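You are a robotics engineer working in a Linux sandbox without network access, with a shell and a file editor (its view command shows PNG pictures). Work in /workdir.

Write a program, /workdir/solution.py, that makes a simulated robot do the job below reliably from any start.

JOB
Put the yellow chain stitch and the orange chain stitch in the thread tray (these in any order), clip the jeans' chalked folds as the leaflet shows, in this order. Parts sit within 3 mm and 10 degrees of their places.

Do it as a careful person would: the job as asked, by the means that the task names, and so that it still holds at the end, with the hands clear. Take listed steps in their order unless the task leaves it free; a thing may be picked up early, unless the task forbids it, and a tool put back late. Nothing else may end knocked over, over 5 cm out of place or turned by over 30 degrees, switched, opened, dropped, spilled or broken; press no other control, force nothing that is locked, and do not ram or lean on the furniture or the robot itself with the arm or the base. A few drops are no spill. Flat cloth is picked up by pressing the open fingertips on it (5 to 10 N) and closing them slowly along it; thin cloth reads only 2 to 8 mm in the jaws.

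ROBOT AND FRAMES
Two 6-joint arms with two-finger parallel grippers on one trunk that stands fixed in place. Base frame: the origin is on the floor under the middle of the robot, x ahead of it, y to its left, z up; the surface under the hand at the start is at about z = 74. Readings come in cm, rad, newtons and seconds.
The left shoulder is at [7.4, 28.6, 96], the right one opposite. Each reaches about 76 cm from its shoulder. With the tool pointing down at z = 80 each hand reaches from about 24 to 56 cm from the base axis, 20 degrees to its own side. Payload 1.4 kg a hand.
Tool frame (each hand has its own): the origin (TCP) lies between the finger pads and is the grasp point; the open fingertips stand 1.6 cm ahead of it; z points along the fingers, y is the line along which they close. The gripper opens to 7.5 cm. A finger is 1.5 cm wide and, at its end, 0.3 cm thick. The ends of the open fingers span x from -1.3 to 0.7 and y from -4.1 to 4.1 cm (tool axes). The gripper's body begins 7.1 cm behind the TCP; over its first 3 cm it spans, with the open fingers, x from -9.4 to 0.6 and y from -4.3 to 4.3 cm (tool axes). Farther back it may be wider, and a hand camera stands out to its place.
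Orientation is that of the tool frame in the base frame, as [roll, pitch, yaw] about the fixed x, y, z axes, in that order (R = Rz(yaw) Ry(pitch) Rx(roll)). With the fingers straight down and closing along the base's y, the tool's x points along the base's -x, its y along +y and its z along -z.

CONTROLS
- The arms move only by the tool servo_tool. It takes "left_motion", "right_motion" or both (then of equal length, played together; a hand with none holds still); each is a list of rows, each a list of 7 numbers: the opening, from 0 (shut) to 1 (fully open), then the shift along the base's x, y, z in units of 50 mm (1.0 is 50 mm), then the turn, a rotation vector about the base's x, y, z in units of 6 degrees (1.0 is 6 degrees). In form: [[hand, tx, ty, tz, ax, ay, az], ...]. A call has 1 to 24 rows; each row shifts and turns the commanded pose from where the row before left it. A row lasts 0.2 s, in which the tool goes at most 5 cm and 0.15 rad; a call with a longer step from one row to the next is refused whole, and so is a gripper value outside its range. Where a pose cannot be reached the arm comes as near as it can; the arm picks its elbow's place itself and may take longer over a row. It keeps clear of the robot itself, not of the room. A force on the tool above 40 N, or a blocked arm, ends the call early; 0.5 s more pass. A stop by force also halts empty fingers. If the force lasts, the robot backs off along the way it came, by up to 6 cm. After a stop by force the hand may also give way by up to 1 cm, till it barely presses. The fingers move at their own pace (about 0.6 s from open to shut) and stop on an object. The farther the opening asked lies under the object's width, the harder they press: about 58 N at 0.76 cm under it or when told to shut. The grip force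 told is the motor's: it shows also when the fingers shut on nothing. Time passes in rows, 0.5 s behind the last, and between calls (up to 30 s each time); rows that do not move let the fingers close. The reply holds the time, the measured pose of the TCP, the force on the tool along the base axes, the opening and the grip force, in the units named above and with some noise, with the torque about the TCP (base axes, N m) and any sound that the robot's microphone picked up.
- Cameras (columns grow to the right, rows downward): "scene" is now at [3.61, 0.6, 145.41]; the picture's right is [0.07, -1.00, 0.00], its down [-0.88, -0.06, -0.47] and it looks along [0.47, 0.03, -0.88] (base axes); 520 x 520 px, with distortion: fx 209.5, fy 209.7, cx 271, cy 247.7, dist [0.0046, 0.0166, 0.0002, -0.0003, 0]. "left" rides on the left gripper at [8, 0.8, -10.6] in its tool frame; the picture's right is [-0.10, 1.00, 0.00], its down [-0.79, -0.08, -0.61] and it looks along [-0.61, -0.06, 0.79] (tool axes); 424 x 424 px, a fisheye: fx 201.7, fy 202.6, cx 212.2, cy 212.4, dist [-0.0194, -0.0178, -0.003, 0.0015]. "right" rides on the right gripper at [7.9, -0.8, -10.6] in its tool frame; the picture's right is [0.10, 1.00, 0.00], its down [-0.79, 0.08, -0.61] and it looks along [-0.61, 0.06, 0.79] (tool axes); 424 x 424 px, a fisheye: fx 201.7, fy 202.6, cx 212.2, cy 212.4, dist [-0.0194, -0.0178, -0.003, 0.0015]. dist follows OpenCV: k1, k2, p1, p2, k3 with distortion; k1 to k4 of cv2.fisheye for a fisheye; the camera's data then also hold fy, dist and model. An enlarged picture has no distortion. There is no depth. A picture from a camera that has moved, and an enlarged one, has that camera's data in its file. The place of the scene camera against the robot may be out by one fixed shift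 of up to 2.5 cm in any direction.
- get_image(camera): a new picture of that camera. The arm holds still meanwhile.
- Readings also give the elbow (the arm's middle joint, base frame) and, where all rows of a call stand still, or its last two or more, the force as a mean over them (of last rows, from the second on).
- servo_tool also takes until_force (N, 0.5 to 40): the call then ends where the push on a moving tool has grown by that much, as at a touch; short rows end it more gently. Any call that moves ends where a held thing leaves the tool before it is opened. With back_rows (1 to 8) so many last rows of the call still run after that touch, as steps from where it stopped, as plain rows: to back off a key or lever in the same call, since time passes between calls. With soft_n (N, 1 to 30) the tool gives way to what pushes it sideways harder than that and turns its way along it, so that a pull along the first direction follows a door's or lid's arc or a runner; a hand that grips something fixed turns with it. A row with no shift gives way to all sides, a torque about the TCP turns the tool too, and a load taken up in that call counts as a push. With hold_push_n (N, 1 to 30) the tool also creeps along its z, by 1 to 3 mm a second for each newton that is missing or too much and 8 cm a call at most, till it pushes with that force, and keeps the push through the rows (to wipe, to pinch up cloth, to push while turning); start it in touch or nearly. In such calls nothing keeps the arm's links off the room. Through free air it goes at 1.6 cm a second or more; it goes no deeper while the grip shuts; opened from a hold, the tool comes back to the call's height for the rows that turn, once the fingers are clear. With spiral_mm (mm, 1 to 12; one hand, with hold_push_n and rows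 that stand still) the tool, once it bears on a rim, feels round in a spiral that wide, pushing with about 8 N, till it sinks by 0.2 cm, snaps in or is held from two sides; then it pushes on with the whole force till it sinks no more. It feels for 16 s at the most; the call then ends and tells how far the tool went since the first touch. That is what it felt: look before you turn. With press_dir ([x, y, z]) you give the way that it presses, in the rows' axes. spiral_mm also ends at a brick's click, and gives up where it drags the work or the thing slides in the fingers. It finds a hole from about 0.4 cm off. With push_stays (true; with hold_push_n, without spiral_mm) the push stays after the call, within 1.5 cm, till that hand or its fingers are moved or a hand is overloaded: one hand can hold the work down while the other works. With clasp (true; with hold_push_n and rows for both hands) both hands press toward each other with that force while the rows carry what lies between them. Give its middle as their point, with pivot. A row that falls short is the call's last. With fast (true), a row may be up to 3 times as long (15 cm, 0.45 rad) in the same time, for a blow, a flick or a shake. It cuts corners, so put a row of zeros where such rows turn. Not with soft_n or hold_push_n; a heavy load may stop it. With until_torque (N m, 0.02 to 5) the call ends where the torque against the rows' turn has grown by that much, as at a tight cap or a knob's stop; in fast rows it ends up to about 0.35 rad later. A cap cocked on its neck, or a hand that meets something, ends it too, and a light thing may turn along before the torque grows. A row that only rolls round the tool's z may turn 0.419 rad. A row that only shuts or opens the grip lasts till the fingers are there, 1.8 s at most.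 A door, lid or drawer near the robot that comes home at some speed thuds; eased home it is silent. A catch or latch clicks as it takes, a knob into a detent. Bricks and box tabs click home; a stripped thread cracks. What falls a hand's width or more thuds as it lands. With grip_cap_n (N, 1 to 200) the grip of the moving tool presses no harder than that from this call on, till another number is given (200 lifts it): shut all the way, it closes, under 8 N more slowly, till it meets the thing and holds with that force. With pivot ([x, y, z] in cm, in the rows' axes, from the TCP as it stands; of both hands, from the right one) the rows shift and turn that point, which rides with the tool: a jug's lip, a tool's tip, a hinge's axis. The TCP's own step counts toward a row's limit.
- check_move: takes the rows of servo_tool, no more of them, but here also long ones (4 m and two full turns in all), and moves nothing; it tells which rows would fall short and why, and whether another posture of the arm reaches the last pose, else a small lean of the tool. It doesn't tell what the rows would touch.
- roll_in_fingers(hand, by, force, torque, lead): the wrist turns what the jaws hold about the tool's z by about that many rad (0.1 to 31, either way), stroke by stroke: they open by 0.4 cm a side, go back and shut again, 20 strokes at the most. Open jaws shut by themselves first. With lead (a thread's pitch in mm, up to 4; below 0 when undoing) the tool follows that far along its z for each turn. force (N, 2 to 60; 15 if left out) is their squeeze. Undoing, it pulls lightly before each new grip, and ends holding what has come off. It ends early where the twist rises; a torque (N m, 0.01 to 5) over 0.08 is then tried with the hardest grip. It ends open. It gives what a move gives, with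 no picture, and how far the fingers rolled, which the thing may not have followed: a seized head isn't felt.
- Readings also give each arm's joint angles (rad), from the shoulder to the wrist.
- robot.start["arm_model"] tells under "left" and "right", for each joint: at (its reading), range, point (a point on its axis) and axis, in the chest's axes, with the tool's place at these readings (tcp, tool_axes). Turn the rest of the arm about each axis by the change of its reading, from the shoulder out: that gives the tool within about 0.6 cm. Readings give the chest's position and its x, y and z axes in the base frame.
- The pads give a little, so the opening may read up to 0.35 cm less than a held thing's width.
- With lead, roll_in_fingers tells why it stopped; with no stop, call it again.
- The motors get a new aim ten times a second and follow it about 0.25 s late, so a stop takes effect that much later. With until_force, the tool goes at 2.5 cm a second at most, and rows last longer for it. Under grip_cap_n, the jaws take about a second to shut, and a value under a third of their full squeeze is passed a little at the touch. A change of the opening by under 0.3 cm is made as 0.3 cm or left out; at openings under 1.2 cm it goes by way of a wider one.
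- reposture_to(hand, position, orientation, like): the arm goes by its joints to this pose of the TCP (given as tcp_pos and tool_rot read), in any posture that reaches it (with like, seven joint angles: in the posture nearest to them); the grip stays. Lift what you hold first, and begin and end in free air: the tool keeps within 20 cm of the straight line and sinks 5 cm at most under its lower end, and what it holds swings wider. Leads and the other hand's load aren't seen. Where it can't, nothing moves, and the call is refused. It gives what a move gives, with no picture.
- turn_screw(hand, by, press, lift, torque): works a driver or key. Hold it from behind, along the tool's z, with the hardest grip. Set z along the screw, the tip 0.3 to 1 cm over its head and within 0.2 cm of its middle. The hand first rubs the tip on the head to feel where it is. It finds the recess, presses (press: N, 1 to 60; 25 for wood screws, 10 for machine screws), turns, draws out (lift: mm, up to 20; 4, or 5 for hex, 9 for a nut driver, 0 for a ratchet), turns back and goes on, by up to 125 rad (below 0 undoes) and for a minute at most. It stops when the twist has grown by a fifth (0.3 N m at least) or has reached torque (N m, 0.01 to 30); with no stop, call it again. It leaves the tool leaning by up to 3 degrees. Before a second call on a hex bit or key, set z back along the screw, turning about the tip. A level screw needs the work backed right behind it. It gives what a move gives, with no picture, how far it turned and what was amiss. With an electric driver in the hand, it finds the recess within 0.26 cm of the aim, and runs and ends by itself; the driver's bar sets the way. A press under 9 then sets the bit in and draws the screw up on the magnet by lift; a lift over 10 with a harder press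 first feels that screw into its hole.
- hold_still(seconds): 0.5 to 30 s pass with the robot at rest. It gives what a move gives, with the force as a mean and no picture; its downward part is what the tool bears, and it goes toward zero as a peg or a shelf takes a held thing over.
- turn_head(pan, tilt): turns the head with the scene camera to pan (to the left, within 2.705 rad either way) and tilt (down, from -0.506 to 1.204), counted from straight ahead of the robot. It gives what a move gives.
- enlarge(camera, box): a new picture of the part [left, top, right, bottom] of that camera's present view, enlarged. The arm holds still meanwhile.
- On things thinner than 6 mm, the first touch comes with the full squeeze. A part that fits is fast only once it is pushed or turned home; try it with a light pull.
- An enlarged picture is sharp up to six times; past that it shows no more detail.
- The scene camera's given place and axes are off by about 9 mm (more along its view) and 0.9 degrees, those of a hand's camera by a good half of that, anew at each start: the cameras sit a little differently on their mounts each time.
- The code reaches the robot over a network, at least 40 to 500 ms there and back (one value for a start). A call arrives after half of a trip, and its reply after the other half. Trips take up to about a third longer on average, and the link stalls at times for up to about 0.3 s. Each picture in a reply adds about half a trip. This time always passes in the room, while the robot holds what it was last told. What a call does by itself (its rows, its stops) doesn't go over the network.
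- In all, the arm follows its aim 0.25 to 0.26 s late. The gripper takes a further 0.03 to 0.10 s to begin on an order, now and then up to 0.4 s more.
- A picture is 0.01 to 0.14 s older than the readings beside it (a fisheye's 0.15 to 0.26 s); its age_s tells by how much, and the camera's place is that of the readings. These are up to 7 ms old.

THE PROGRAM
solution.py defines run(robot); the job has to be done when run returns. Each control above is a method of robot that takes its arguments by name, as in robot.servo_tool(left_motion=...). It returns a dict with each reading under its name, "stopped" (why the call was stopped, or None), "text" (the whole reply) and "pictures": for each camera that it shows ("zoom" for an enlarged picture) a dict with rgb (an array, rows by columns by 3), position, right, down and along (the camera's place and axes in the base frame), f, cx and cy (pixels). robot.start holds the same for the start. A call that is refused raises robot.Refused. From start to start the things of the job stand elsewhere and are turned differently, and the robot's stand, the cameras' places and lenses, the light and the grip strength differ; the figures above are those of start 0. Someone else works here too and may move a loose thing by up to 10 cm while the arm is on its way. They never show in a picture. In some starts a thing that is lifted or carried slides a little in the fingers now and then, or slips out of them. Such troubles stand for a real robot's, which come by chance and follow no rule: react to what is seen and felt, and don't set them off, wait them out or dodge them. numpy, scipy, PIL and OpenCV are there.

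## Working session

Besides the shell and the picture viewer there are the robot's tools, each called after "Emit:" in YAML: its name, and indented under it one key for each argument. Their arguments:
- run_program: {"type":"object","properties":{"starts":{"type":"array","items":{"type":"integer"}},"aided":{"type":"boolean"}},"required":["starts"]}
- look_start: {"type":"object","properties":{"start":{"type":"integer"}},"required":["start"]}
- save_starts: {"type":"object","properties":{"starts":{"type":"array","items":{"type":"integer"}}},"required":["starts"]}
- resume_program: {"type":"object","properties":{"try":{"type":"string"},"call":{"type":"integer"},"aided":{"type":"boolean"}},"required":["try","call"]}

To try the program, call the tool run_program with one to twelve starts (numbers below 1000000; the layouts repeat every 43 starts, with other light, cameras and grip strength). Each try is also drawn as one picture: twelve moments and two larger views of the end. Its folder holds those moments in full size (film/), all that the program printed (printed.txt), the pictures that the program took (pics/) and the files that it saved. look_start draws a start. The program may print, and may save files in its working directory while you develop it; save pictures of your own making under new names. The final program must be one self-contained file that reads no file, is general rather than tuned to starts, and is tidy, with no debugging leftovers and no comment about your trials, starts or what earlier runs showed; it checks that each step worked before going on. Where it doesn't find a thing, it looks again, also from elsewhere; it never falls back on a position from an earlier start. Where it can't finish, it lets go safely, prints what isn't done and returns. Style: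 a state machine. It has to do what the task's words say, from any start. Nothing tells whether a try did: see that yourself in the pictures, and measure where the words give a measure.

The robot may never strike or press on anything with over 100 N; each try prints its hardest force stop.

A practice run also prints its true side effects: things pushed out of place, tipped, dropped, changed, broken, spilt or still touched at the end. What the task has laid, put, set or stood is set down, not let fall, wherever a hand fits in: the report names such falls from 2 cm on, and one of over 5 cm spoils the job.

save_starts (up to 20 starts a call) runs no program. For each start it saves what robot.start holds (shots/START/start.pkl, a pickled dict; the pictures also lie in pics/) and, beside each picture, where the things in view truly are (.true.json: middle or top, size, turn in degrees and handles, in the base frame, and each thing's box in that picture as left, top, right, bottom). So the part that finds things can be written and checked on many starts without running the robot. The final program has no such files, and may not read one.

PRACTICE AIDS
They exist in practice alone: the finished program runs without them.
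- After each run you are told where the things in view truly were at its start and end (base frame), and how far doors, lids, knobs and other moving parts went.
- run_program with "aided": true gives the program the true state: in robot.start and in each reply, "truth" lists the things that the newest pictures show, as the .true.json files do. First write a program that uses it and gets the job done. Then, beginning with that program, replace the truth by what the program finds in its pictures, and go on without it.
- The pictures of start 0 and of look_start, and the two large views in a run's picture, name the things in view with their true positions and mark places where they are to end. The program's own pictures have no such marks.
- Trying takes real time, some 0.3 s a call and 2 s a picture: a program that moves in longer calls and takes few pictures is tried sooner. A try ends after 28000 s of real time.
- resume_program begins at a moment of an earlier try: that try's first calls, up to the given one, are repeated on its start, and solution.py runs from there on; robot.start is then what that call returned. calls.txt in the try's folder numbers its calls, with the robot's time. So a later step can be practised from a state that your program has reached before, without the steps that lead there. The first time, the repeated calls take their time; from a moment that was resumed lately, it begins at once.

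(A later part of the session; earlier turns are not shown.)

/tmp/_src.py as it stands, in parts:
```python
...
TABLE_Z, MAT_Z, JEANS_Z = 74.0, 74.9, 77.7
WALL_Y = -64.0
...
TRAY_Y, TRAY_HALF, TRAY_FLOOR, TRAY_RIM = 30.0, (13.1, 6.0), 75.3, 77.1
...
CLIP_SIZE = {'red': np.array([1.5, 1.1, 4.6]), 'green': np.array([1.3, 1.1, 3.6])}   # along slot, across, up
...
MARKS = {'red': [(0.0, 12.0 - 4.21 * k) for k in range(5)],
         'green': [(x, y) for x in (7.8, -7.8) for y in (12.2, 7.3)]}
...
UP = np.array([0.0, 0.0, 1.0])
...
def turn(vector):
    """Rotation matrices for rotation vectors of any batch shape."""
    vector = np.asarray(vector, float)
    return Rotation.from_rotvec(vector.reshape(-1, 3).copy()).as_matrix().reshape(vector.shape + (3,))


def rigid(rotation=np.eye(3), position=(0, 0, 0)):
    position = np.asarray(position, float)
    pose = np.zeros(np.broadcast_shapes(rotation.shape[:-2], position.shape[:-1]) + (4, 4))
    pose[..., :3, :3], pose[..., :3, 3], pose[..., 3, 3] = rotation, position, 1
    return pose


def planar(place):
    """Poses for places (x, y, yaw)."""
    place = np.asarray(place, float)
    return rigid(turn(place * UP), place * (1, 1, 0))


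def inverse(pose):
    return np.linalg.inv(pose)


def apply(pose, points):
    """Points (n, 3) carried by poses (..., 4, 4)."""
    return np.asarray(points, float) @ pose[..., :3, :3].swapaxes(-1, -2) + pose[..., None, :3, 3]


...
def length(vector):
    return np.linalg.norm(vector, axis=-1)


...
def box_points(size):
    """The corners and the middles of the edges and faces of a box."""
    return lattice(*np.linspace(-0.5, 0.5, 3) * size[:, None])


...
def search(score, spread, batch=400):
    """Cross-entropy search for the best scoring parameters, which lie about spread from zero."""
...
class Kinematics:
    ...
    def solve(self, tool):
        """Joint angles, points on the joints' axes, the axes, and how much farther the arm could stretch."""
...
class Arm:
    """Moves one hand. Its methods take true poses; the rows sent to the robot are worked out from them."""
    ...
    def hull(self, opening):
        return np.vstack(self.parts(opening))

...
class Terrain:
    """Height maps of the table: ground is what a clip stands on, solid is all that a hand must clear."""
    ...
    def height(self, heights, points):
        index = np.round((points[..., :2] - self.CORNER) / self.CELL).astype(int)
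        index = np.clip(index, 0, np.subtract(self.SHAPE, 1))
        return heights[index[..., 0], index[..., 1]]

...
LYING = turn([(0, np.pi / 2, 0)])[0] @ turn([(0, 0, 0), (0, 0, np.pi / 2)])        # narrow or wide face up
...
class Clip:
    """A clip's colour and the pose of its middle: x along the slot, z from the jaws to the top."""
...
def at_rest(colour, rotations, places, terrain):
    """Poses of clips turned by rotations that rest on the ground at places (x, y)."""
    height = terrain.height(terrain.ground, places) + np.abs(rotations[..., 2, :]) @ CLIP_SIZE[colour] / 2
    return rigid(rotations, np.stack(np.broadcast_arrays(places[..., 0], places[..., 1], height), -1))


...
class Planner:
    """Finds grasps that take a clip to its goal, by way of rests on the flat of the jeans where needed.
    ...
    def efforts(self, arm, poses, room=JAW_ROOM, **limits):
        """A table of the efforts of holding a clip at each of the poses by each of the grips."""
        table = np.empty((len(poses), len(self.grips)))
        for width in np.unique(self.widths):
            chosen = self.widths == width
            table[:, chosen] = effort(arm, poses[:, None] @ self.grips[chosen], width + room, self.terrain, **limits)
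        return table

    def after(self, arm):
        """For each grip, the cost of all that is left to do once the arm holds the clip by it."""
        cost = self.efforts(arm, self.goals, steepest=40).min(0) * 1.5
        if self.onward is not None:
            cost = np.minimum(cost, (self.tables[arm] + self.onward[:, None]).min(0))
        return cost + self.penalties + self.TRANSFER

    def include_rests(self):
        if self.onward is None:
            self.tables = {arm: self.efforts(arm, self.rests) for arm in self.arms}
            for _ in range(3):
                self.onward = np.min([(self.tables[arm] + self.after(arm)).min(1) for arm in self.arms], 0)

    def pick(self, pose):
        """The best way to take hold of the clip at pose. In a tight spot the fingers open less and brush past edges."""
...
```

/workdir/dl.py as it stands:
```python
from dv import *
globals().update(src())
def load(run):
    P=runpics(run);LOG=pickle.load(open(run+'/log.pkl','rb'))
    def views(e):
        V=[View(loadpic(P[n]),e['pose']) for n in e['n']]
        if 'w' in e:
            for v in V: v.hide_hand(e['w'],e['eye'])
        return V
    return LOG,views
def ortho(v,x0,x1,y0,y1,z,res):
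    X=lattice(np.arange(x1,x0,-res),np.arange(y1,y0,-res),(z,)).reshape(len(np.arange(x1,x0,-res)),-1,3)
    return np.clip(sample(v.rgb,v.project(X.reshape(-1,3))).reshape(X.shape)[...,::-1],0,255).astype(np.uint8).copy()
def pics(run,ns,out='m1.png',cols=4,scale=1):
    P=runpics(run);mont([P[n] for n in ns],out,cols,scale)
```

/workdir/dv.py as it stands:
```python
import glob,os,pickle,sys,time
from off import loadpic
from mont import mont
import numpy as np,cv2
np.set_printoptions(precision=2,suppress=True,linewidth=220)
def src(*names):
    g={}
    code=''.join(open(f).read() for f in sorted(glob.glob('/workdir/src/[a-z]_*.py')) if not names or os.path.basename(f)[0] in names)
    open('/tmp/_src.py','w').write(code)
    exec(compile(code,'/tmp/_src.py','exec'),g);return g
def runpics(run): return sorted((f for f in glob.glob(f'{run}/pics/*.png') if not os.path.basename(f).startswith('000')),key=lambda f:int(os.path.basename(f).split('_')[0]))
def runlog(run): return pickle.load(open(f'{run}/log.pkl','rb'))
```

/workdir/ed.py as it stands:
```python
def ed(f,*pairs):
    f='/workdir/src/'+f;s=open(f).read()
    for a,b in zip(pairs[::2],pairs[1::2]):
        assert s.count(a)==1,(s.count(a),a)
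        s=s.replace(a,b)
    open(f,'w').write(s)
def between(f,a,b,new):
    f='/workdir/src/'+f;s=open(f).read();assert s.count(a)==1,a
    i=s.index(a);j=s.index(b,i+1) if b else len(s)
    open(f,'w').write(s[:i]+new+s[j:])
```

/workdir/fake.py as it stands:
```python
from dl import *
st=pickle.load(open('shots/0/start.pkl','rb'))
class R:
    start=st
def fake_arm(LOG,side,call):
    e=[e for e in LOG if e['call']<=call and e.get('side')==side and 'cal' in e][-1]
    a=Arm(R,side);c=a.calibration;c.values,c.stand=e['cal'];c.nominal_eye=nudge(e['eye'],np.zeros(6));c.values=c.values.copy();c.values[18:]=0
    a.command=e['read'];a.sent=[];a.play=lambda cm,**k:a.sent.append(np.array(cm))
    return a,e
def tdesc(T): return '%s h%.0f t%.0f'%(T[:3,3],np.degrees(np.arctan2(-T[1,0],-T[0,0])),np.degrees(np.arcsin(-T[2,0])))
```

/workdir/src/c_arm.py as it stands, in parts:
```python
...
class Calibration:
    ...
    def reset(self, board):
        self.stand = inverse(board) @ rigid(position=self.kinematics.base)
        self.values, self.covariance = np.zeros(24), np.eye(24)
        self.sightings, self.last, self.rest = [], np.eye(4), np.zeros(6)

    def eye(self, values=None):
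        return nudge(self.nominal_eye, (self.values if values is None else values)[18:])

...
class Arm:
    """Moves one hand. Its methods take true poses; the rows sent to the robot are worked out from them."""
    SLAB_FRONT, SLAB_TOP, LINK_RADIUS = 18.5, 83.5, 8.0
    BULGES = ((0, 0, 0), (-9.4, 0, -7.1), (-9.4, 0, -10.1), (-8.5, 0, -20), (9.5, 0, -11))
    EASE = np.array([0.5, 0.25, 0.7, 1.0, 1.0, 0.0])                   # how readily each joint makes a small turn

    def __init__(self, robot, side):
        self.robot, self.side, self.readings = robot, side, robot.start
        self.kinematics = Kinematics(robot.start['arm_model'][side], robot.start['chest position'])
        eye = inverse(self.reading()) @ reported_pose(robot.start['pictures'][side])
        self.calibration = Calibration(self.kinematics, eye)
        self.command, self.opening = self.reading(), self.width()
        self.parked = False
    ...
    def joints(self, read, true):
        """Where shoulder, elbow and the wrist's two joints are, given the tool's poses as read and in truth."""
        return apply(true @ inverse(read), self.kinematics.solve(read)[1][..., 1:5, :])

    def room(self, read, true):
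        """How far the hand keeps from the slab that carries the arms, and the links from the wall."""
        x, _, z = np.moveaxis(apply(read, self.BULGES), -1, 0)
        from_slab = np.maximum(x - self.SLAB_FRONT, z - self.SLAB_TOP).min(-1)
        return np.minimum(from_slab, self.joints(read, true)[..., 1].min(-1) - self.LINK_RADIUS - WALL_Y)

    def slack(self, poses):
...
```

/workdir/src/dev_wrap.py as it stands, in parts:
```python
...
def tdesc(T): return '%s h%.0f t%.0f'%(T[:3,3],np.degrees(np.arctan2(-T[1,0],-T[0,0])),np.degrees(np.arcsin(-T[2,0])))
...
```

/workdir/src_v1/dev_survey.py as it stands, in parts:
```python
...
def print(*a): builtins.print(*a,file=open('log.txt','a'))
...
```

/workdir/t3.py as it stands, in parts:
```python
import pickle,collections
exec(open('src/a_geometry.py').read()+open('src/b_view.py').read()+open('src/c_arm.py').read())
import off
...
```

```bash
cd /workdir && cat > t51.py <<'EOF'
from dl import *
import re,collections
out=pickle.load(open('runs/032_start0/cm.pkl','rb'))
why=collections.Counter();D=[]
for side,P,s,g,r in out:
    m=re.search(r'short: row ([\d, ]+) \(row (\d+): ([^;]*); short by ([\d.]+) cm and ([\d.]+) rad',r)
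    if not m: why[r[:50]]+=1;D.append((side,P,s,g,None,None,None));continue
    why[m[3]]+=1
    D.append((side,P,s,g,int(m[2])-1,m[3],float(m[4]),[int(x)-1 for x in m[1].split(',')]))
print(why)
pickle.dump(D,open('/tmp/cmD.pkl','wb'))
A=Arm
def room(read):
    x,_,z=np.moveaxis(apply(read,A.BULGES),-1,0)
    return np.maximum(x-A.SLAB_FRONT,z-A.SLAB_TOP).min(-1)
rows=[]
for d in D:
    side,P,s,g,k,w=d[:6]
    if w and 'body' in w and k>0 and s[:k+1].min()>0:
        T=P[k];rows.append((room(P[k]),room(P[k-1]),d[6],side,tdesc(T) if 0 else T[:3,3],np.degrees(np.arctan2(-T[1,0],-T[0,0])),np.degrees(np.arcsin(-T[2,0])),np.degrees(np.arcsin(T[2,1])),g))
rows.sort(key=lambda r:-r[0])
print(len(rows))
for r in rows[::8]: print('%.1f %.1f %.1f %s %s h%.0f t%.0f r%.0f g%.2f'%r)
print(sum(1 for d in D if d[4]==0))
EOF
python t51.py
```

```text
Counter({"the arm would meet the robot's body": 552, 'every row is in reach': 85, 'joint 6 at its end (1 is at the shoulder)': 12, 'the arm would meet the other arm': 1})
552
7.8 7.8 0.3 left [27.2  30.58 89.48] h11 t39 r-17 g0.35
6.2 6.2 0.6 right [ 20.   -27.73  89.71] h-108 t-19 r0 g0.35
5.8 5.8 1.3 right [ 15.2  -43.9   89.28] h-90 t11 r16 g0.70
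5.2 5.2 0.8 right [12.8   5.6  89.44] h11 t52 r0 g0.35
5.1 6.3 0.8 left [23.6  29.86 83.35] h11 t10 r-21 g0.35
4.8 4.8 0.6 right [12.8   1.2  88.32] h106 t46 r13 g0.35
4.6 4.6 0.8 right [ 18.8  -22.    88.08] h-94 t3 r0 g0.35
4.4 4.4 0.9 right [ 17.6  -32.36  87.86] h40 t21 r0 g0.35
4.1 4.1 0.5 right [ 16.4  -36.58  87.63] h27 t-9 r0 g0.35
3.9 3.9 1.2 right [18.8  -6.97 87.44] h60 t15 r0 g0.35
3.9 5.1 0.5 right [ 22.4  -37.    79.57] h-85 t7 r0 g0.35
3.9 5.1 1.1 right [22.4   1.27 83.73] h129 t-10 r0 g0.35
3.9 5.1 0.3 left [22.4   0.6  79.63] h-91 t38 r0 g0.35
3.9 5.1 0.3 left [22.4  34.06 76.32] h85 t-11 r0 g0.35
3.9 3.9 0.3 right [ 20.   -28.47  87.36] h89 t21 r-16 g0.70
3.8 4.1 1.0 right [22.4  -7.15 78.6 ] h89 t11 r-7 g0.35
3.6 3.7 1.2 right [ 24.8  -19.98  84.44] h98 t-23 r-17 g0.35
3.5 3.5 1.3 right [ 18.8  -44.16  86.96] h50 t-18 r-11 g0.35
3.4 4.6 0.9 left [22.4  10.79 78.89] h-93 t-12 r0 g0.35
3.2 3.2 0.3 right [16.4  -6.41 86.75] h13 t-9 r16 g0.70
3.2 3.2 0.9 right [17.6  -2.22 87.09] h37 t51 r3 g0.70
3.0 4.2 1.0 right [22.4  -7.3  75.42] h101 t7 r6 g0.35
2.9 2.9 0.3 right [ 22.4  -18.63  80.65] h-4 t26 r0 g0.70
2.8 2.8 0.9 right [ 16.4  -18.28  86.34] h-8 t30 r0 g0.35
2.7 3.9 1.0 right [ 21.2  -17.33  79.95] h75 t-8 r2 g0.35
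2.7 3.9 0.9 right [ 21.2  -31.56  79.46] h85 t17 r7 g0.35
2.7 3.9 0.3 right [21.2  13.09 82.29] h103 t37 r0 g0.70
2.7 3.9 0.4 right [ 21.2  -21.36  79.22] h55 t-1 r3 g0.70
2.7 3.9 0.8 right [21.2  0.6 82.4] h76 t7 r0 g0.35
2.7 3.9 1.3 right [21.2  13.46 79.4 ] h120 t38 r-2 g0.35
2.7 3.9 0.6 left [21.2  23.93 83.58] h-32 t12 r-3 g0.70
2.7 3.9 1.0 left [21.2  14.93 80.6 ] h44 t16 r0 g0.35
2.5 2.5 0.4 right [22.4  -9.55 82.43] h49 t35 r0 g0.35
2.5 2.5 0.9 right [ 17.6  -23.79  85.95] h-18 t-10 r-7 g0.70
2.3 2.7 0.8 right [ 20.   -34.77  85.8 ] h-95 t8 r0 g0.35
2.1 2.7 0.5 right [20.   -1.61 85.64] h58 t37 r8 g0.35
2.0 2.7 0.5 right [ 20.   -22.21  85.47] h-57 t-18 r0 g0.70
1.9 1.9 0.7 left [18.8  28.18 85.36] h32 t29 r0 g0.35
1.8 1.8 1.2 right [ 22.4  -48.42  75.24] h-58 t6 r0 g0.35
1.6 2.8 1.4 right [ 24.8  -24.18  75.43] h127 t-24 r20 g0.70
1.5 2.7 1.3 right [20.   -6.45 83.08] h101 t31 r0 g0.35
1.5 2.7 1.1 right [ 20.   -22.54  82.  ] h47 t-14 r-10 g0.35
1.5 2.7 1.3 right [ 20.   -27.    75.51] h60 t-34 r-6 g0.35
1.5 2.7 0.9 right [20.   -8.79 77.74] h103 t45 r10 g0.35
1.5 2.7 0.9 right [ 20.   -36.53  78.68] h-54 t-15 r0 g0.35
1.5 1.7 1.2 right [ 20.   -29.3   79.78] h65 t24 r20 g0.70
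1.5 2.7 0.7 left [20.   24.7  80.91] h66 t6 r18 g0.35
1.5 2.7 0.4 left [20.   46.65 77.05] h-34 t-0 r0 g0.35
1.4 1.4 1.1 right [ 22.4  -13.19  83.24] h63 t43 r0 g0.35
1.1 2.3 0.9 right [ 22.4  -13.84  80.  ] h78 t34 r0 g0.70
0.9 0.9 1.3 right [ 29.6  -15.11  82.48] h-31 t42 r0 g0.35
0.6 0.6 0.3 right [ 15.2  -46.51  84.06] h-68 t12 r-1 g0.35
0.4 0.4 0.6 right [ 15.2 -54.   83.9] h-76 t37 r17 g0.35
0.3 1.5 0.4 right [ 18.8  -21.6   80.79] h30 t-12 r0 g0.35
0.3 1.5 0.5 right [ 18.8  -45.56  80.05] h-82 t19 r0 g0.70
0.3 1.5 0.8 right [ 18.8  -44.57  83.59] h37 t-1 r15 g0.70
0.3 1.5 1.2 left [18.8  -0.87 82.12] h43 t-15 r0 g0.35
0.2 0.8 1.2 left [ 22.4  -11.54  81.52] h-73 t40 r0 g0.35
-0.3 0.9 0.8 right [ 24.8  -26.78  78.05] h-62 t33 r0 g0.35
-0.8 -0.5 0.7 right [29.6  -3.78 75.87] h2 t21 r0 g0.70
-0.9 0.3 0.8 right [ 17.6  -12.14  80.37] h-17 t-9 r-10 g0.70
-0.9 0.3 1.3 left [17.6  49.16 82.42] h-54 t-21 r0 g0.70
-0.9 0.3 0.3 left [32.   15.85 80.34] h-18 t47 r9 g0.35
-1.2 0.0 0.3 right [30.8  -4.89 77.37] h23 t45 r-1 g0.35
-1.3 -0.1 1.4 right [22.4   8.76 79.03] h64 t50 r4 g0.35
-2.1 -0.9 1.4 right [ 16.4  -45.99  80.64] h-21 t25 r0 g0.35
-2.1 -0.9 0.9 right [ 16.4  -10.19  76.33] h11 t-15 r0 g0.35
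-3.3 -2.1 1.3 right [ 15.2  -22.66  77.24] h-9 t-34 r0 g0.35
-4.5 -3.3 1.5 left [14.   50.99 78.29] h-29 t-22 r0 g0.70
1
```

```bash
cd /workdir && cat > t52.py <<'EOF'
from fake import *
D=pickle.load(open('/tmp/cmD.pkl','rb'))
arms={s:Arm(R,s) for s in ('left','right')}
rows=[]
for d in D:
    side,P,s,g,k,w=d[:6]
    if w and 'body' in w and k>0 and s[:k+1].min()>0:
        a=arms[side];T=P[k].copy();T[0,3]+=min(d[6],1.2)
        pts=apply(T,a.hull(g*7.5));J=a.kinematics.solve(T)[1][1:5]
        f=pts[pts[:,2]<83.5];
        rows.append((side,T,g,pts,J))
import matplotlib;matplotlib.use('Agg');import matplotlib.pyplot as plt
fig,ax=plt.subplots(2,2,figsize=(16,12))
def rm(pts,X=18.5,Z=83.5):
    dx,dz=pts[...,0]-X,pts[...,2]-Z
    return np.where((dx>0)&(dz>0),np.hypot(dx,dz),np.maximum(dx,dz))
for side,T,g,pts,J in rows:
    r=rm(pts);i=r.argmin();sg=1 if side=='right' else -1
    ax[0,0].scatter(pts[i,0],pts[i,2],c=[abs(pts[i,1]*sg+30)<10],vmin=0,vmax=1,s=10)
    ax[0,1].scatter(pts[i,1]*sg,r[i],c='k',s=10)
    q=apply(inverse(T),pts[i:i+1])[0]
    ax[1,0].scatter(q[0]+np.random.randn()*.2,q[2]+np.random.randn()*.2,c=[r[i]],vmin=-3,vmax=5,s=12,cmap='jet')
    ax[1,1].scatter(J[3,0],J[3,2],c=[r[i]],vmin=-3,vmax=5,s=12,cmap='jet')
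for a in ax.ravel(): a.grid()
plt.tight_layout();plt.savefig('m1.png',dpi=70)
EOF
python t52.py
```

```text
Traceback (most recent call last):
  File "/workdir/t52.py", line 12, in <module>
    import matplotlib;matplotlib.use('Agg');import matplotlib.pyplot as plt
    ^^^^^^^^^^^^^^^^^
ModuleNotFoundError: No module named 'matplotlib'
```

View /workdir/m1.png

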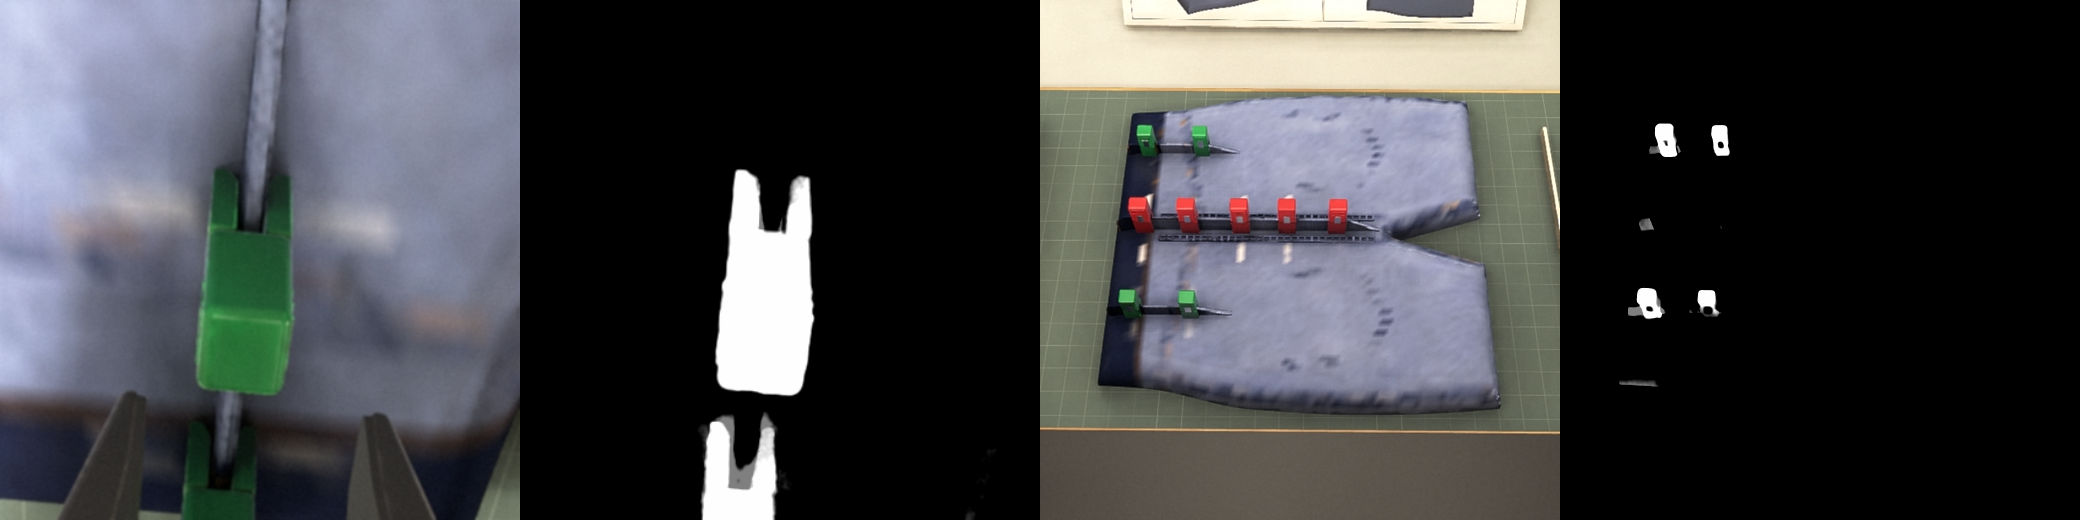

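```bash
cd /workdir && cat > t52.py <<'EOF'
from fake import *
D=pickle.load(open('/tmp/cmD.pkl','rb'))
arms={s:Arm(R,s) for s in ('left','right')}
B=[];FREE=[]
for d in D:
    side,P,s,g,k,w=d[:6]
    sg=1 if side=='right' else -1
    M=np.diag([1,sg,1,1.])
    n=len(P) if k is None else k
    for j in range(n):
        if s[:j+1].min()>0: FREE.append((M@P[j]@M,g))
    if w and 'body' in w and k>0 and s[:k+1].min()>0:
        B.append((M@P[k]@M,g,d[6]))
pickle.dump((B,FREE),open('/tmp/cmB.pkl','wb'))
TB=np.array([b[0] for b in B]);TF=np.array([b[0] for b in FREE]);GB=np.array([b[1] for b in B]);GF=np.array([b[1] for b in FREE])
a=arms['right']
def rm(pts,X=18.5,Z=83.5):
    dx,dz=pts[...,0]-X,pts[...,2]-Z
    return np.where((dx>0)&(dz>0),np.hypot(dx,dz),np.maximum(dx,dz))
H=a.hull(2.6)
r=rm(apply(TB,H));i=r.argmin(1);r=r.min(1)
print(np.percentile(r,[0,5,25,50,75,95,99,100]))
for j in np.argsort(-r)[:40]:
    J=a.kinematics.solve(TB[j])
    print('%.1f'%r[j],H[i[j]],tdesc(TB[j]),GB[j],'q',J[0].round(2),'low',apply(TB[j],H)[i[j]])
r=rm(apply(TF,H)).min(1);print('free',np.percentile(r,[0,1,5,25]))
EOF
python t52.py
```

```text
[-8.29 -3.47 -1.38 -0.15  1.14  3.55  4.93  7.05]
7.1 [0.65 1.55 1.6 ] [ 24.8  -20.77  89.29] h25 t27 0.35 q [ 0.42 -0.48  2.32  0.84  0.06 -0.02] low [ 24.21 -19.25  87.63]
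6.1 [ 8.93 -2.65 -9.26] [ 27.2  -30.58  89.48] h-11 t39 0.35 q [-0.39 -0.63  2.49  0.67  0.51 -0.17] low [ 14.59 -34.21  89.64]
6.1 [ 8.93 -2.65 -9.26] [ 26.   -37.91  88.76] h-31 t40 0.35 q [-0.5  -0.71  2.53  0.61  0.16  0.03] low [ 13.18 -35.2   89.58]
5.3 [ 0.65 -1.55  1.6 ] [ 23.6  -22.62  87.61] h-12 t19 0.35 q [ 0.16 -0.52  2.42  0.82  0.19  0.35] low [ 23.44 -23.58  85.5 ]
5.3 [0.65 1.55 1.6 ] [ 23.6  -33.6   87.06] h1 t19 0.7 q [-0.22 -0.43  2.36  0.9   0.08 -0.23] low [ 23.45 -32.06  85.34]
5.1 [-0.25 -1.55  1.6 ] [ 21.2  -25.38  89.94] h-116 t-20 0.35 q [-0.36 -0.61  2.42  1.29  0.34  1.68] low [ 19.94 -24.43  88.34]
4.8 [ 0.65 -1.3   1.6 ] [ 15.2  -21.49  89.92] h-54 t1 0.35 q [ 0.43 -0.57  2.31  1.4  -0.03  1.37] low [ 13.79 -21.76  88.31]
4.8 [0.65 1.55 1.6 ] [ 20.   -17.1   89.88] h56 t39 0.7 q [ 0.61 -0.81  2.49  0.82  0.23 -0.29] low [ 18.99 -15.82  88.23]
4.7 [-0.25 -1.3   1.6 ] [ 12.8  -20.54  89.7 ] h108 t-35 0.35 q [ 1.44  0.15  2.06  1.5  -0.24 -0.36] low [ 14.25 -20.82  88.25]
4.6 [ 0.65 -1.55  1.6 ] [ 20.   -21.29  89.8 ] h31 t21 0.35 q [ 0.19 -0.47  2.3   1.1   0.46 -0.37] low [ 20.56 -21.99  87.66]
4.6 [-0.25 -1.55  1.6 ] [ 20.   -27.73  89.71] h-108 t-19 0.35 q [-0.56 -0.48  2.38  1.33  0.32  1.31] low [ 18.61 -26.99  88.12]
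4.4 [ 0.65 -1.3   1.6 ] [ 15.2  -19.52  89.56] h-6 t40 0.7 q [ 1.39 -0.65  2.4   1.33 -0.69  1.47] low [ 15.59 -20.87  87.91]
4.4 [-0.25 -1.55  1.6 ] [ 16.4  -35.42  89.71] h-52 t-11 0.35 q [-0.76 -0.22  2.17  1.36  0.16  0.14] low [ 15.3  -36.16  87.9 ]
4.4 [ 0.65 -1.3   1.6 ] [ 18.8  -30.43  89.61] h-86 t20 0.35 q [ 0.09 -0.56  2.3   1.41 -0.35  1.59] low [ 17.5  -30.47  87.89]
4.3 [ 9.27  0.93 -9.26] [12.8   5.6  89.44] h11 t52 0.35 q [ 1.67  0.31  1.7   1.02 -0.9   1.42] low [-0.14  4.03 87.8 ]
4.3 [ 8.93 -2.65 -9.26] [ 23.6  -22.04  87.33] h-4 t39 0.35 q [ 0.3  -0.9   2.66  0.64  0.08  0.28] low [ 11.28 -26.56  87.79]
4.3 [-0.25 -1.3   1.6 ] [ 14.   -17.4   89.28] h-83 t-31 0.35 q [ 0.05 -0.64  2.55  1.28  0.53  1.48] low [ 12.63 -16.97  87.78]
4.2 [0.65 1.55 1.6 ] [ 16.4  -44.72  89.6 ] h-61 t45 0.35 q [-0.43 -0.75  2.52  0.89 -0.72  0.59] low [ 17.71 -45.1   87.73]
4.2 [ 0.65 -1.3   1.6 ] [ 17.6  -30.86  89.38] h44 t15 0.35 q [-0.08 -0.69  2.36  1.3   0.19 -0.83] low [ 18.35 -31.94  87.67]
4.1 [ 10.75  -2.83 -11.63] [ 17.6  -36.62  89.63] h6 t50 0.35 q [-1.34 -0.27  2.33  1.52  0.86 -1.83] low [  4.02 -45.    87.57]
4.0 [ 0.65 -1.3   1.6 ] [11.6   5.15 89.19] h21 t33 0.7 q [ 1.55  0.23  1.71  0.97 -0.53  1.12] low [12.37  4.05 87.49]
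3.9 [ 0.65 -1.55  1.6 ] [ 14.   -12.15  89.23] h67 t43 0.7 q [ 0.85 -0.8   2.55  0.73  0.43 -0.26] low [ 15.39 -11.87  87.39]
3.8 [-0.25 -1.55  1.6 ] [ 20.   -23.48  88.86] h-111 t-21 0.35 q [-0.27 -0.64  2.49  1.25  0.36  1.68] low [ 18.68 -22.6   87.28]
3.7 [ 0.65 -2.7  -2.4 ] [ 23.6  -29.86  83.35] h-11 t10 0.35 q [-0.32 -0.15  2.38  0.79  0.39 -0.14] low [ 22.11 -33.01  84.49]
3.7 [ 0.65  2.7  -2.4 ] [ 23.6  -24.84  83.44] h10 t21 0.35 q [ 0.33 -0.36  2.48  0.67 -0.09  0.15] low [ 21.72 -22.35  85.37]
3.7 [ 0.65 -1.55  1.6 ] [ 15.2  -43.9   89.28] h-90 t11 0.7 q [-1.28 -0.49  2.32  1.05  0.22  0.29] low [ 14.16 -43.64  87.22]
3.7 [0.65 1.3  1.6 ] [ 17.6  -26.42  88.84] h58 t41 0.35 q [-0.36 -0.89  2.5   1.35  0.7  -1.3 ] low [ 16.8  -25.25  87.21]
3.6 [-0.25 -1.3   1.6 ] [ 12.8  -37.95  88.63] h26 t-24 0.7 q [-0.19 -0.17  2.28  1.37 -0.25 -0.61] low [ 13.   -39.3   87.07]
3.5 [ 0.65 -1.3   1.6 ] [ 14.   -43.34  88.73] h-89 t33 0.35 q [-0.79 -0.8   2.48  1.03 -0.39  0.68] low [ 12.71 -43.69  87.04]
3.5 [-0.25 -1.3   1.6 ] [ 14.   -24.07  88.59] h79 t-24 0.35 q [ 1.03 -0.05  2.18  1.4  -0.14 -0.33] low [ 15.2  -24.72  87.03]
3.5 [ 0.65 -1.3   1.6 ] [12.8  -4.31 88.64] h-10 t43 0.35 q [ 1.62  0.15  1.87  1.32 -0.73  1.88] low [13.18 -5.71 87.02]
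3.5 [-0.25 -1.3   1.6 ] [ 14.   -36.09  88.6 ] h-103 t-20 0.35 q [-1.22 -0.19  2.27  1.37  0.19  0.55] low [ 12.8  -35.49  87.01]
3.5 [-0.25 -1.3   1.6 ] [ 10.4  -39.46  88.56] h3 t-16 0.35 q [-0.6  -0.27  2.29  1.35 -0.17 -0.63] low [ 10.25 -40.77  86.96]
3.4 [ 0.65 -1.3   1.6 ] [ 18.8  -28.11  88.51] h-57 t45 0.35 q [ 0.85 -0.44  2.39  1.46 -0.75  1.95] low [ 18.08 -29.39  86.92]
3.4 [ 11.1    0.75 -11.63] [ 14.   -14.64  89.85] h100 t55 0.35 q [ 0.82 -1.45  2.72  0.93  0.41 -0.53] low [ 11.91 -30.32  86.86]
3.3 [0.65 1.55 1.6 ] [ 22.4  -21.91  87.  ] h37 t16 0.35 q [ 0.46 -0.36  2.31  0.92  0.05 -0.19] low [ 21.31 -20.79  85.28]
3.3 [0.65 1.55 1.6 ] [ 21.2  -31.77  87.  ] h18 t42 0.7 q [-0.62 -0.83  2.59  0.98  0.64 -0.84] low [ 21.12 -30.    85.5 ]
3.3 [-0.25 -1.3   1.6 ] [ 14.   -23.05  88.38] h-21 t-11 0.35 q [ 0.28 -0.33  2.3   1.33  0.12  0.63] low [ 13.47 -24.24  86.76]
3.2 [0.65 1.81 0.3 ] [ 22.4  -33.62  85.58] h15 t9 0.35 q [ 0.08 -0.34  2.39  0.89 -0.25 -0.19] low [ 21.46 -32.17  84.69]
3.2 [ 0.65 -1.3   1.6 ] [ 17.6  -27.98  88.29] h41 t47 0.35 q [-0.75 -0.77  2.53  1.42  0.83 -1.53] low [ 18.96 -28.28  86.63]
free [-9.4  -4.7  -0.82  2.98]
```

```bash
cd /workdir && cat > t53.py <<'EOF'
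from fake import *
B,FREE=pickle.load(open('/tmp/cmB.pkl','rb'))
TB=np.array([b[0] for b in B]);TF=np.array([b[0] for b in FREE]);sh=np.array([b[2] for b in B])
TB[:,0,3]+=np.minimum(sh,1.2)*.9
a=Arm(R,'right')
JB,JF=(a.kinematics.solve(T)[1] for T in (TB,TF))
def dist(p,T,J,full=False):
    X0,Z0,Y0,rb,zb=p[:5];S=p[5:].reshape(-1,4)
    P=apply(T,S[:,:3])
    d=np.stack([P[...,0]-X0,P[...,2]-Z0,np.abs(P[...,1])-Y0],-1)
    slab=length(np.maximum(d,0))+np.minimum(d.max(-1),0)-S[:,3]
    d=np.stack([length(P[...,:2]-(6,-30))-rb,P[...,2]-zb],-1)
    col=length(np.maximum(d,0))+np.minimum(d.max(-1),0)-S[:,3]
    if full: return slab,col
    return np.minimum(slab.min(-1),col.min(-1))
def res(p): return np.r_[dist(p,TB,JB),np.minimum(dist(p,TF,JF),0)*.5,(p-p0)*.01]
best=None
rng=np.random.default_rng(0)
for it in range(6):
    p0=np.r_[16,82,50,7,100, 0,0,0,2.5, -1.5,0,-4,4, -4.4,0,-9,5,-4.4,0,-16,5, 8,0,-11,3]+rng.normal(size=25)*(it>0)*1.
    r=least_squares(res,p0,loss='soft_l1',f_scale=.5,max_nfev=60)
    e=dist(r.x,TB,JB);print(r.cost,np.percentile(e,[0,1,5,50,95,99,100]),r.x[:5],r.x[5:].reshape(-1,4).round(1).tolist())
    if best is None or r.cost<best.cost: best=r
p=best.x;s,c=dist(p,TB,JB,True);print(np.bincount(np.c_[s,c].argmin(1)))
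e=dist(p,TB,JB)
for j in np.argsort(-e)[:12]: print('%.1f'%e[j],tdesc(TB[j]),a.kinematics.solve(TB[j])[0].round(2))
for j in np.argsort(e)[:6]: print('%.1f'%e[j],tdesc(TB[j]),a.kinematics.solve(TB[j])[0].round(2),np.c_[s,c][j].argmin())
EOF
python t53.py
```

```text
87.97272967039196 [-2.98 -2.17 -1.26  0.09  0.9   1.46  2.78] [ 18.44  86.64  43.16   7.95 101.98] [[-1.7, 0.1, -1.3, 2.3], [-3.6, -0.1, -6.5, 4.6], [-7.2, 0.4, -7.9, 4.0], [-4.7, -0.5, -19.3, 2.2], [8.7, -0.6, -10.8, -0.2]]
83.28110459422693 [-3.06 -1.96 -1.18  0.03  1.04  1.61  2.68] [18.04 86.56 43.17  7.59 98.7 ] [[-2.1, -0.3, -1.8, 2.9], [-1.1, 3.5, -5.1, 1.3], [-4.5, -0.2, -7.5, 5.1], [-1.3, 4.8, -17.7, 0.7], [8.6, -0.7, -11.0, 0.1]]
84.76608990373578 [-3.14 -2.13 -1.18  0.1   0.97  1.75  3.22] [ 19.61  87.36  44.     9.09 100.4 ] [[-1.6, 0.1, -0.8, 1.0], [-3.7, -0.2, -6.6, 3.4], [-7.5, 3.7, -6.0, -0.4], [-4.6, 0.2, -24.8, 5.7], [9.0, -0.7, -11.0, -1.5]]
64.92859121224045 [-3.43 -1.89 -0.99  0.04  0.98  1.2   1.95] [ 15.64  85.49  41.97   5.38 100.73] [[-0.1, -3.8, 0.7, 1.7], [-0.5, 3.5, -0.3, 2.2], [-4.3, 0.1, -7.5, 7.6], [-6.7, -0.7, -16.3, 4.3], [8.5, -0.7, -11.9, 2.3]]
64.43282802679829 [-3.42 -1.88 -0.98  0.03  0.97  1.22  1.97] [ 15.69  85.5   42.04   5.45 100.63] [[-0.1, -3.8, 0.8, 1.6], [-0.5, 3.5, -0.3, 2.2], [-4.4, 0.1, -7.5, 7.5], [-9.1, 5.7, -17.5, 3.1], [8.4, -0.7, -11.8, 2.3]]
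83.00883572970412 [-3.07 -1.9  -1.17  0.05  1.06  1.49  2.57] [18.08 86.71 43.18  7.54 98.67] [[-2.2, -0.3, -2.0, 3.0], [-1.0, 3.9, -4.9, 0.8], [-4.6, -0.1, -7.8, 5.1], [2.4, 6.4, -6.7, -2.7], [8.6, -0.6, -11.0, 0.2]]
[ 95 118 178   1  94   2   3  15   2  44]
2.0 [13.52  5.6  89.44] h11 t52 [ 1.65  0.3   1.71  0.99 -0.9   1.39]
1.5 [12.5   5.15 89.19] h21 t33 [ 1.53  0.22  1.71  0.95 -0.52  1.09]
1.4 [ 17.39 -31.71  88.22] h-67 t14 [-0.   -0.3   2.25  1.39 -0.34  1.24]
1.3 [ 11.48 -48.76  78.77] h-46 t-1 [-1.06  0.18  2.29  0.64 -0.2  -0.26]
1.3 [ 21.65 -46.24  80.65] h27 t21 [-0.88  0.04  2.28  0.74  0.36 -1.35]
1.2 [ 23.03 -16.85  82.62] h81 t47 [ 0.26 -0.27  2.61  0.39  0.74 -1.  ]
1.2 [21.92 -7.48 82.61] h61 t17 [ 0.95  0.11  2.12  0.62  0.03 -0.1 ]
1.2 [ 22.1  -14.93  80.6 ] h-44 t16 [ 0.77  0.06  2.26  0.81 -0.28  1.54]
1.2 [ 21.92 -21.76  78.22] h-62 t-6 [0.15 0.1  2.42 0.65 0.1  1.23]
1.2 [ 26.54 -11.19  85.18] h115 t-29 [ 1.09  0.52  1.65  1.3  -0.4  -0.85]
1.1 [ 21.56 -21.36  79.22] h55 t-1 [ 0.56  0.15  2.27  0.76  0.05 -0.41]
1.1 [ 25.52 -30.4   86.02] h-103 t-30 [-0.67 -0.06  2.36  0.93  0.53  1.14]
-3.4 [29.12 -4.59 75.24] h0 t55 [ 1.15  0.57  2.17 -0.04 -0.88  0.97] 4
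-2.6 [29.87 10.59 76.28] h-13 t50 [ 1.22  0.73  1.76  0.02 -0.73  1.02] 4
-2.5 [ 14.9  -44.81  76.47] h-5 t-30 [-0.52  0.58  2.13  0.82 -0.43 -0.41] 1
-2.2 [ 23.21 -44.29  77.98] h3 t50 [-1.13  0.11  2.65 -0.    0.81 -1.03] 2
-2.2 [ 15.65 -34.17  86.62] h89 t-33 [ 0.48  0.08  2.32  1.32 -0.3  -0.88] 2
-1.9 [ 16.28 -22.66  77.24] h-9 t-34 [0.23 0.6  2.11 0.99 0.21 0.32] 0
```

```bash
cd /workdir && python - <<'EOF'
from ed import *
ed('c_arm.py','''    SLAB_FRONT, SLAB_TOP, LINK_RADIUS = 18.5, 83.5, 8.0
    BULGES = ((0, 0, 0), (-9.4, 0, -7.1), (-9.4, 0, -10.1), (-8.5, 0, -20), (9.5, 0, -11))
''','''    SLAB, COLUMN_RADIUS, LINK_RADIUS = (16.3, 42.6, 86.1), 6.0, 8.0     # the slab's front, side and top
    BALLS = np.array([(0, -3.7, 0.3, 2), (0, 3.7, 0.3, 2), (-4.4, 0, -7.5, 7.5), (8.5, 0, -11.8, 2.3)])   # round the hand
''','''        """How far the hand keeps from the slab that carries the arms, and the links from the wall."""
        x, _, z = np.moveaxis(apply(read, self.BULGES), -1, 0)
        from_slab = np.maximum(x - self.SLAB_FRONT, z - self.SLAB_TOP).min(-1)
        return np.minimum(from_slab, self.joints(read, true)[..., 1].min(-1) - self.LINK_RADIUS - WALL_Y)
''','''        """How far the hand keeps from the arm's column and the slab under it, and the links from the wall."""
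        centres = apply(read, self.BALLS[:, :3])
        from_slab = length(np.maximum(np.abs(centres) - self.SLAB, 0))
        from_column = length((centres - self.kinematics.base)[..., :2]) - self.COLUMN_RADIUS
        from_body = (np.minimum(from_slab, from_column) - self.BALLS[:, 3]).min(-1)
        return np.minimum(from_body, self.joints(read, true)[..., 1].min(-1) - self.LINK_RADIUS - WALL_Y)
''')
EOF
cat > t54.py <<'EOF'
from fake import *
import multiprocessing as mp,os
CAL=[]
for d in sorted(glob.glob('runs/031_start*')):
    LOG=pickle.load(open(d+'/log.pkl','rb'))
    CAL.append({s:[e for e in LOG if e.get('side')==s and 'cal' in e][-1] for s in ('left','right')})
def mkarms(bx,by,k):
    A=[]
    for s in ('left','right'):
        a=Arm(R,s);e=CAL[k%len(CAL)][s];a.calibration.reset(planar((bx,by,0)));v=e['cal'][0].copy();v[12:]=0;a.calibration.values=v;A.append(a)
    return A
def seat(colour,x,y): return rigid(turn(UP*np.pi/2),(x,y,JEANS_Z+CLIP_SIZE[colour][2]/2))
def one(args):
    bx,by,k=args;rng=np.random.default_rng(k);A=mkarms(bx,by,k);tray=planar((0,TRAY_Y,0));out=[]
    reds=[Clip('red',seat('red',*m)) for m in MARKS['red']]
    for gi in (0,3):
        T=Terrain(tray,reds+[Clip('green',seat('green',*m)) for m in MARKS['green'][:gi]])
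        P=Planner(A,Clip('green',np.eye(4)),seat('green',*MARKS['green'][gi]),T);P.include_rests()
        aft={a:P.after(a) for a in A};P.after=lambda a:aft[a]
        for n in range(60):
            kind=('stand','edge','lie')[n%3]
            while True:
                p=np.array([rng.uniform(-16.5,14),rng.uniform(-47.5,-24.5)])
                if length(p-(-1,-32))<17: break
            if kind=='stand': rot=turn(UP*rng.uniform(0,7))
            elif kind=='edge': p[1]=rng.uniform(-39.9,-38.7);rot=turn(UP*(-np.pi/2+rng.uniform(-.7,.7)))@LYING[rng.integers(2)]
            else: rot=turn(UP*rng.uniform(0,7))@LYING[rng.integers(2)]
            pose=at_rest('green',rot,p,T)
            foot=apply(pose,box_points(CLIP_SIZE['green']))
            if np.ptp(T.height(T.solid,foot))>0 and kind!='edge': continue
            g=P.pick(pose);out.append((bx,by,gi,kind,pose,g.cost,g.arm.side,g.tool,g.width))
    return out
if __name__=='__main__':
    jobs=[(bx,by,i*5+j) for i,bx in enumerate((35.5,40.5,45.5,50.5,55.5)) for j,by in enumerate((-9,-4,1,6,11))]
    with mp.Pool(os.cpu_count()) as p: O=sum(p.map(one,jobs),[])
    pickle.dump(O,open('/tmp/cov.pkl','wb'))
    for kind in ('stand','edge','lie'):
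        print(kind)
        for bx in (35.5,40.5,45.5,50.5,55.5):
            print(bx,['%d/%d/%d'%(sum(np.isinf(c)),sum(np.isfinite(c)&(c>20)),len(c)) for by in (-9,-4,1,6,11) for c in [np.array([o[5] for o in O if o[:2]==(bx,by) and o[3]==kind])]])
EOF
nproc; time OMP_NUM_THREADS=1 OPENBLAS_NUM_THREADS=1 python t54.py
```

```text
2
stand
35.5 ['1/0/29', '0/0/33', '0/0/29', '0/0/32', '0/0/35']
40.5 ['0/0/33', '0/0/24', '0/0/35', '0/0/33', '0/0/32']
45.5 ['0/0/31', '0/0/33', '0/0/35', '0/0/33', '0/0/32']
50.5 ['0/0/30', '0/0/30', '0/0/33', '0/0/34', '0/0/35']
55.5 ['15/0/31', '0/0/35', '0/0/33', '0/0/29', '0/0/34']
edge
35.5 ['0/0/40', '2/1/40', '5/0/40', '3/1/40', '5/2/40']
40.5 ['0/0/40', '0/0/40', '0/0/40', '0/0/40', '0/0/40']
45.5 ['0/0/40', '0/1/40', '1/0/40', '0/0/40', '0/0/40']
50.5 ['5/2/40', '5/2/40', '2/0/40', '1/0/40', '4/1/40']
55.5 ['26/3/40', '8/3/40', '4/0/40', '6/4/40', '6/5/40']
lie
35.5 ['0/0/24', '1/3/27', '0/1/29', '1/2/27', '0/0/27']
40.5 ['0/3/29', '1/0/26', '0/2/33', '0/1/25', '0/0/30']
45.5 ['0/3/22', '0/0/30', '0/3/29', '0/2/27', '0/0/28']
50.5 ['0/0/21', '0/1/28', '0/3/30', '1/3/24', '0/1/22']
55.5 ['13/0/23', '4/2/30', '1/2/25', '1/1/23', '2/4/24']
real	2m20.253s
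user	4m3.210s
sys	0m21.510s
```

```bash
cd /workdir && cat > t55.py <<'EOF'
from t54 import *
tray=planar((0,TRAY_Y,0))
for bx in (35.5,45.5,50.5,55.5):
  for by in (-9,-4,1,6,11):
    row=[]
    for k in range(3):
      A=mkarms(bx,by,k*4+1);placed=[];r=''
      for colour in MARKS:
        for m in MARKS[colour]:
            T=Terrain(tray,placed);P=Planner(A,Clip(colour,np.eye(4)),seat(colour,*m),T)
            best=(np.inf,0)
            for a in A:
                e=P.efforts(a,P.goals,steepest=62);i=np.unravel_index(e.argmin(),e.shape)
                t=np.degrees(np.arccos(-(P.goals[i[0]]@P.grips[i[1]])[2,2]))
                best=min(best,(e.min(),t))
            r+=' %2.0f'%best[1] if np.isfinite(best[0]) else ' XX';placed.append(Clip(colour,seat(colour,*m)))
      row.append(r)
    print(bx,by,' |'.join(row))
EOF
python t55.py
```

```text
35.5 -9  18 12 18 18 18 18 18  0  6 | 18 12 18 18 18 18 18  6  6 | 18 18 18 18 18 18 18 12 12
35.5 -4  12 12 12 18 18 18 18 12  6 | 12 12 12 18 18 18 18  6  6 | 12 12 12 18 18 18 18 12 12
35.5 1  12 12 12 12 18 18 18 12 12 | 12 12 12 12 18 18 18  6  6 | 12 12 12 12 18 18 18 12 12
35.5 6  12 12 12 12 12 12 12 12 12 | 12 12 12 12 12 12 12  6  6 | 12 12 12 12 12 12 12 12 12
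35.5 11   0  6 12 12 12 12 12 12 12 |  6 12 12 12 12 12 12  6  6 |  6 12 12 12 12 12 12 12 12
45.5 -9  18 18 18 18 18 24 30 18 18 | 18 18 18 18 18 24 30 18 18 | 18 18 18 18 18 30 30 18 18
45.5 -4  18 18 24 18 18 24 24 12 18 | 18 18 24 18 18 24 24 18 18 | 18 18 24 18 18 24 30 12 18
45.5 1  18 12 18 18 18 24 24 12 12 | 18 12 18 18 18 24 24 12 18 | 18 18 18 18 18 24 24 12 12
45.5 6  18 12 18 18 18 18 24  6 12 | 18 12 12 18 18 18 24 12 12 | 18 12 18 18 18 18 24 12 12
45.5 11  18 12 12 12 18 18 18  0  6 | 18 12 12 12 18 18 18  0 12 | 18 12 12 12 18 18 18  0 12
50.5 -9  24 24 24 18 18 36 36 18 18 | 24 24 24 18 18 36 36 18 18 | 24 24 24 18 18 36 36 18 18
50.5 -4  18 24 24 24 18 30 36 18 18 | 18 24 24 24 18 30 36 18 18 | 24 24 24 24 18 30 36 18 18
50.5 1  18 18 24 24 24 30 30 12 18 | 18 18 24 24 24 30 30 12 18 | 18 18 24 24 24 30 30 18 18
50.5 6  18 18 18 24 24 24 30 12 12 | 18 18 18 24 24 24 30 12 12 | 18 18 18 24 24 24 30 12 12
50.5 11  18 18 18 18 24 24 24 12 12 | 18 18 18 18 24 24 24 12 12 | 18 18 18 18 24 24 24 12 12
55.5 -9  30 30 30 24 24 42 48 18 24 | 30 30 30 24 24 42 48 18 24 | 30 30 30 24 24 42 48 18 24
55.5 -4  24 30 36 30 24 36 42 18 18 | 24 30 36 30 24 36 42 18 18 | 24 30 36 30 24 42 42 18 24
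55.5 1  24 24 30 36 30 36 36 18 18 | 24 24 30 36 30 36 36 18 18 | 24 24 30 36 30 36 42 18 18
55.5 6  24 24 24 30 30 30 36 18 18 | 24 24 24 30 30 30 36 18 18 | 24 24 24 30 36 30 36 18 18
55.5 11  24 24 24 24 30 30 36 18 12 | 24 24 24 24 30 30 30 18 12 | 24 24 24 24 30 30 36 18 12
```

```bash
cd /workdir && cat > t56.py <<'EOF'
import glob,pickle,numpy as np,sys
for d in sorted(sum((glob.glob(a) for a in sys.argv[1:]),[])):
    try: LOG=pickle.load(open(d+'/log.pkl','rb'))
    except Exception: continue
    last=None;out=[];lc=0
    for e in LOG:
        if not isinstance(e,dict) or e.get('B') is None: continue
        for t in e.get('truth') or []:
            if 'jeans on' in t['name']:
                p=np.r_[(np.array(t['centre'])-e['B'])[:2],t['yaw']].round(2)
                if last is not None and (np.abs(p-last)>(.05,.05,.5)).any(): out.append('%d-%d %s %s'%(lc,e['call'],e['state'],p))
                last=p;lc=e['call']
    if out: print(d,out)
EOF
python t56.py 'runs/02[3-9]_*' 'runs/03*'; ls -d runs/02[3-9]_* runs/031* | wc -l
```

```text
runs/024_start12 ['465-474 check_clip [ -0.2  -1.5 -89. ]', '505-525 feed_clip [ -0.3  -1.5 -89. ]', '784-798 check_clip [ -0.3  -1.5 -88. ]']
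runs/029_start91 ['161-175 find_thread [ -0.1  -1.5 -90. ]', '179-189 find_thread [ -0.1  -1.5 -89. ]', '193-207 find_thread [ -0.2  -1.5 -89. ]']
runs/031_start66 ['708-714 feed_clip [ -0.3  -1.7 -89. ]', '723-733 check_clip [ -0.2  -1.7 -89. ]', '924-932 feed_clip [ -0.3  -1.7 -89. ]']
68
```

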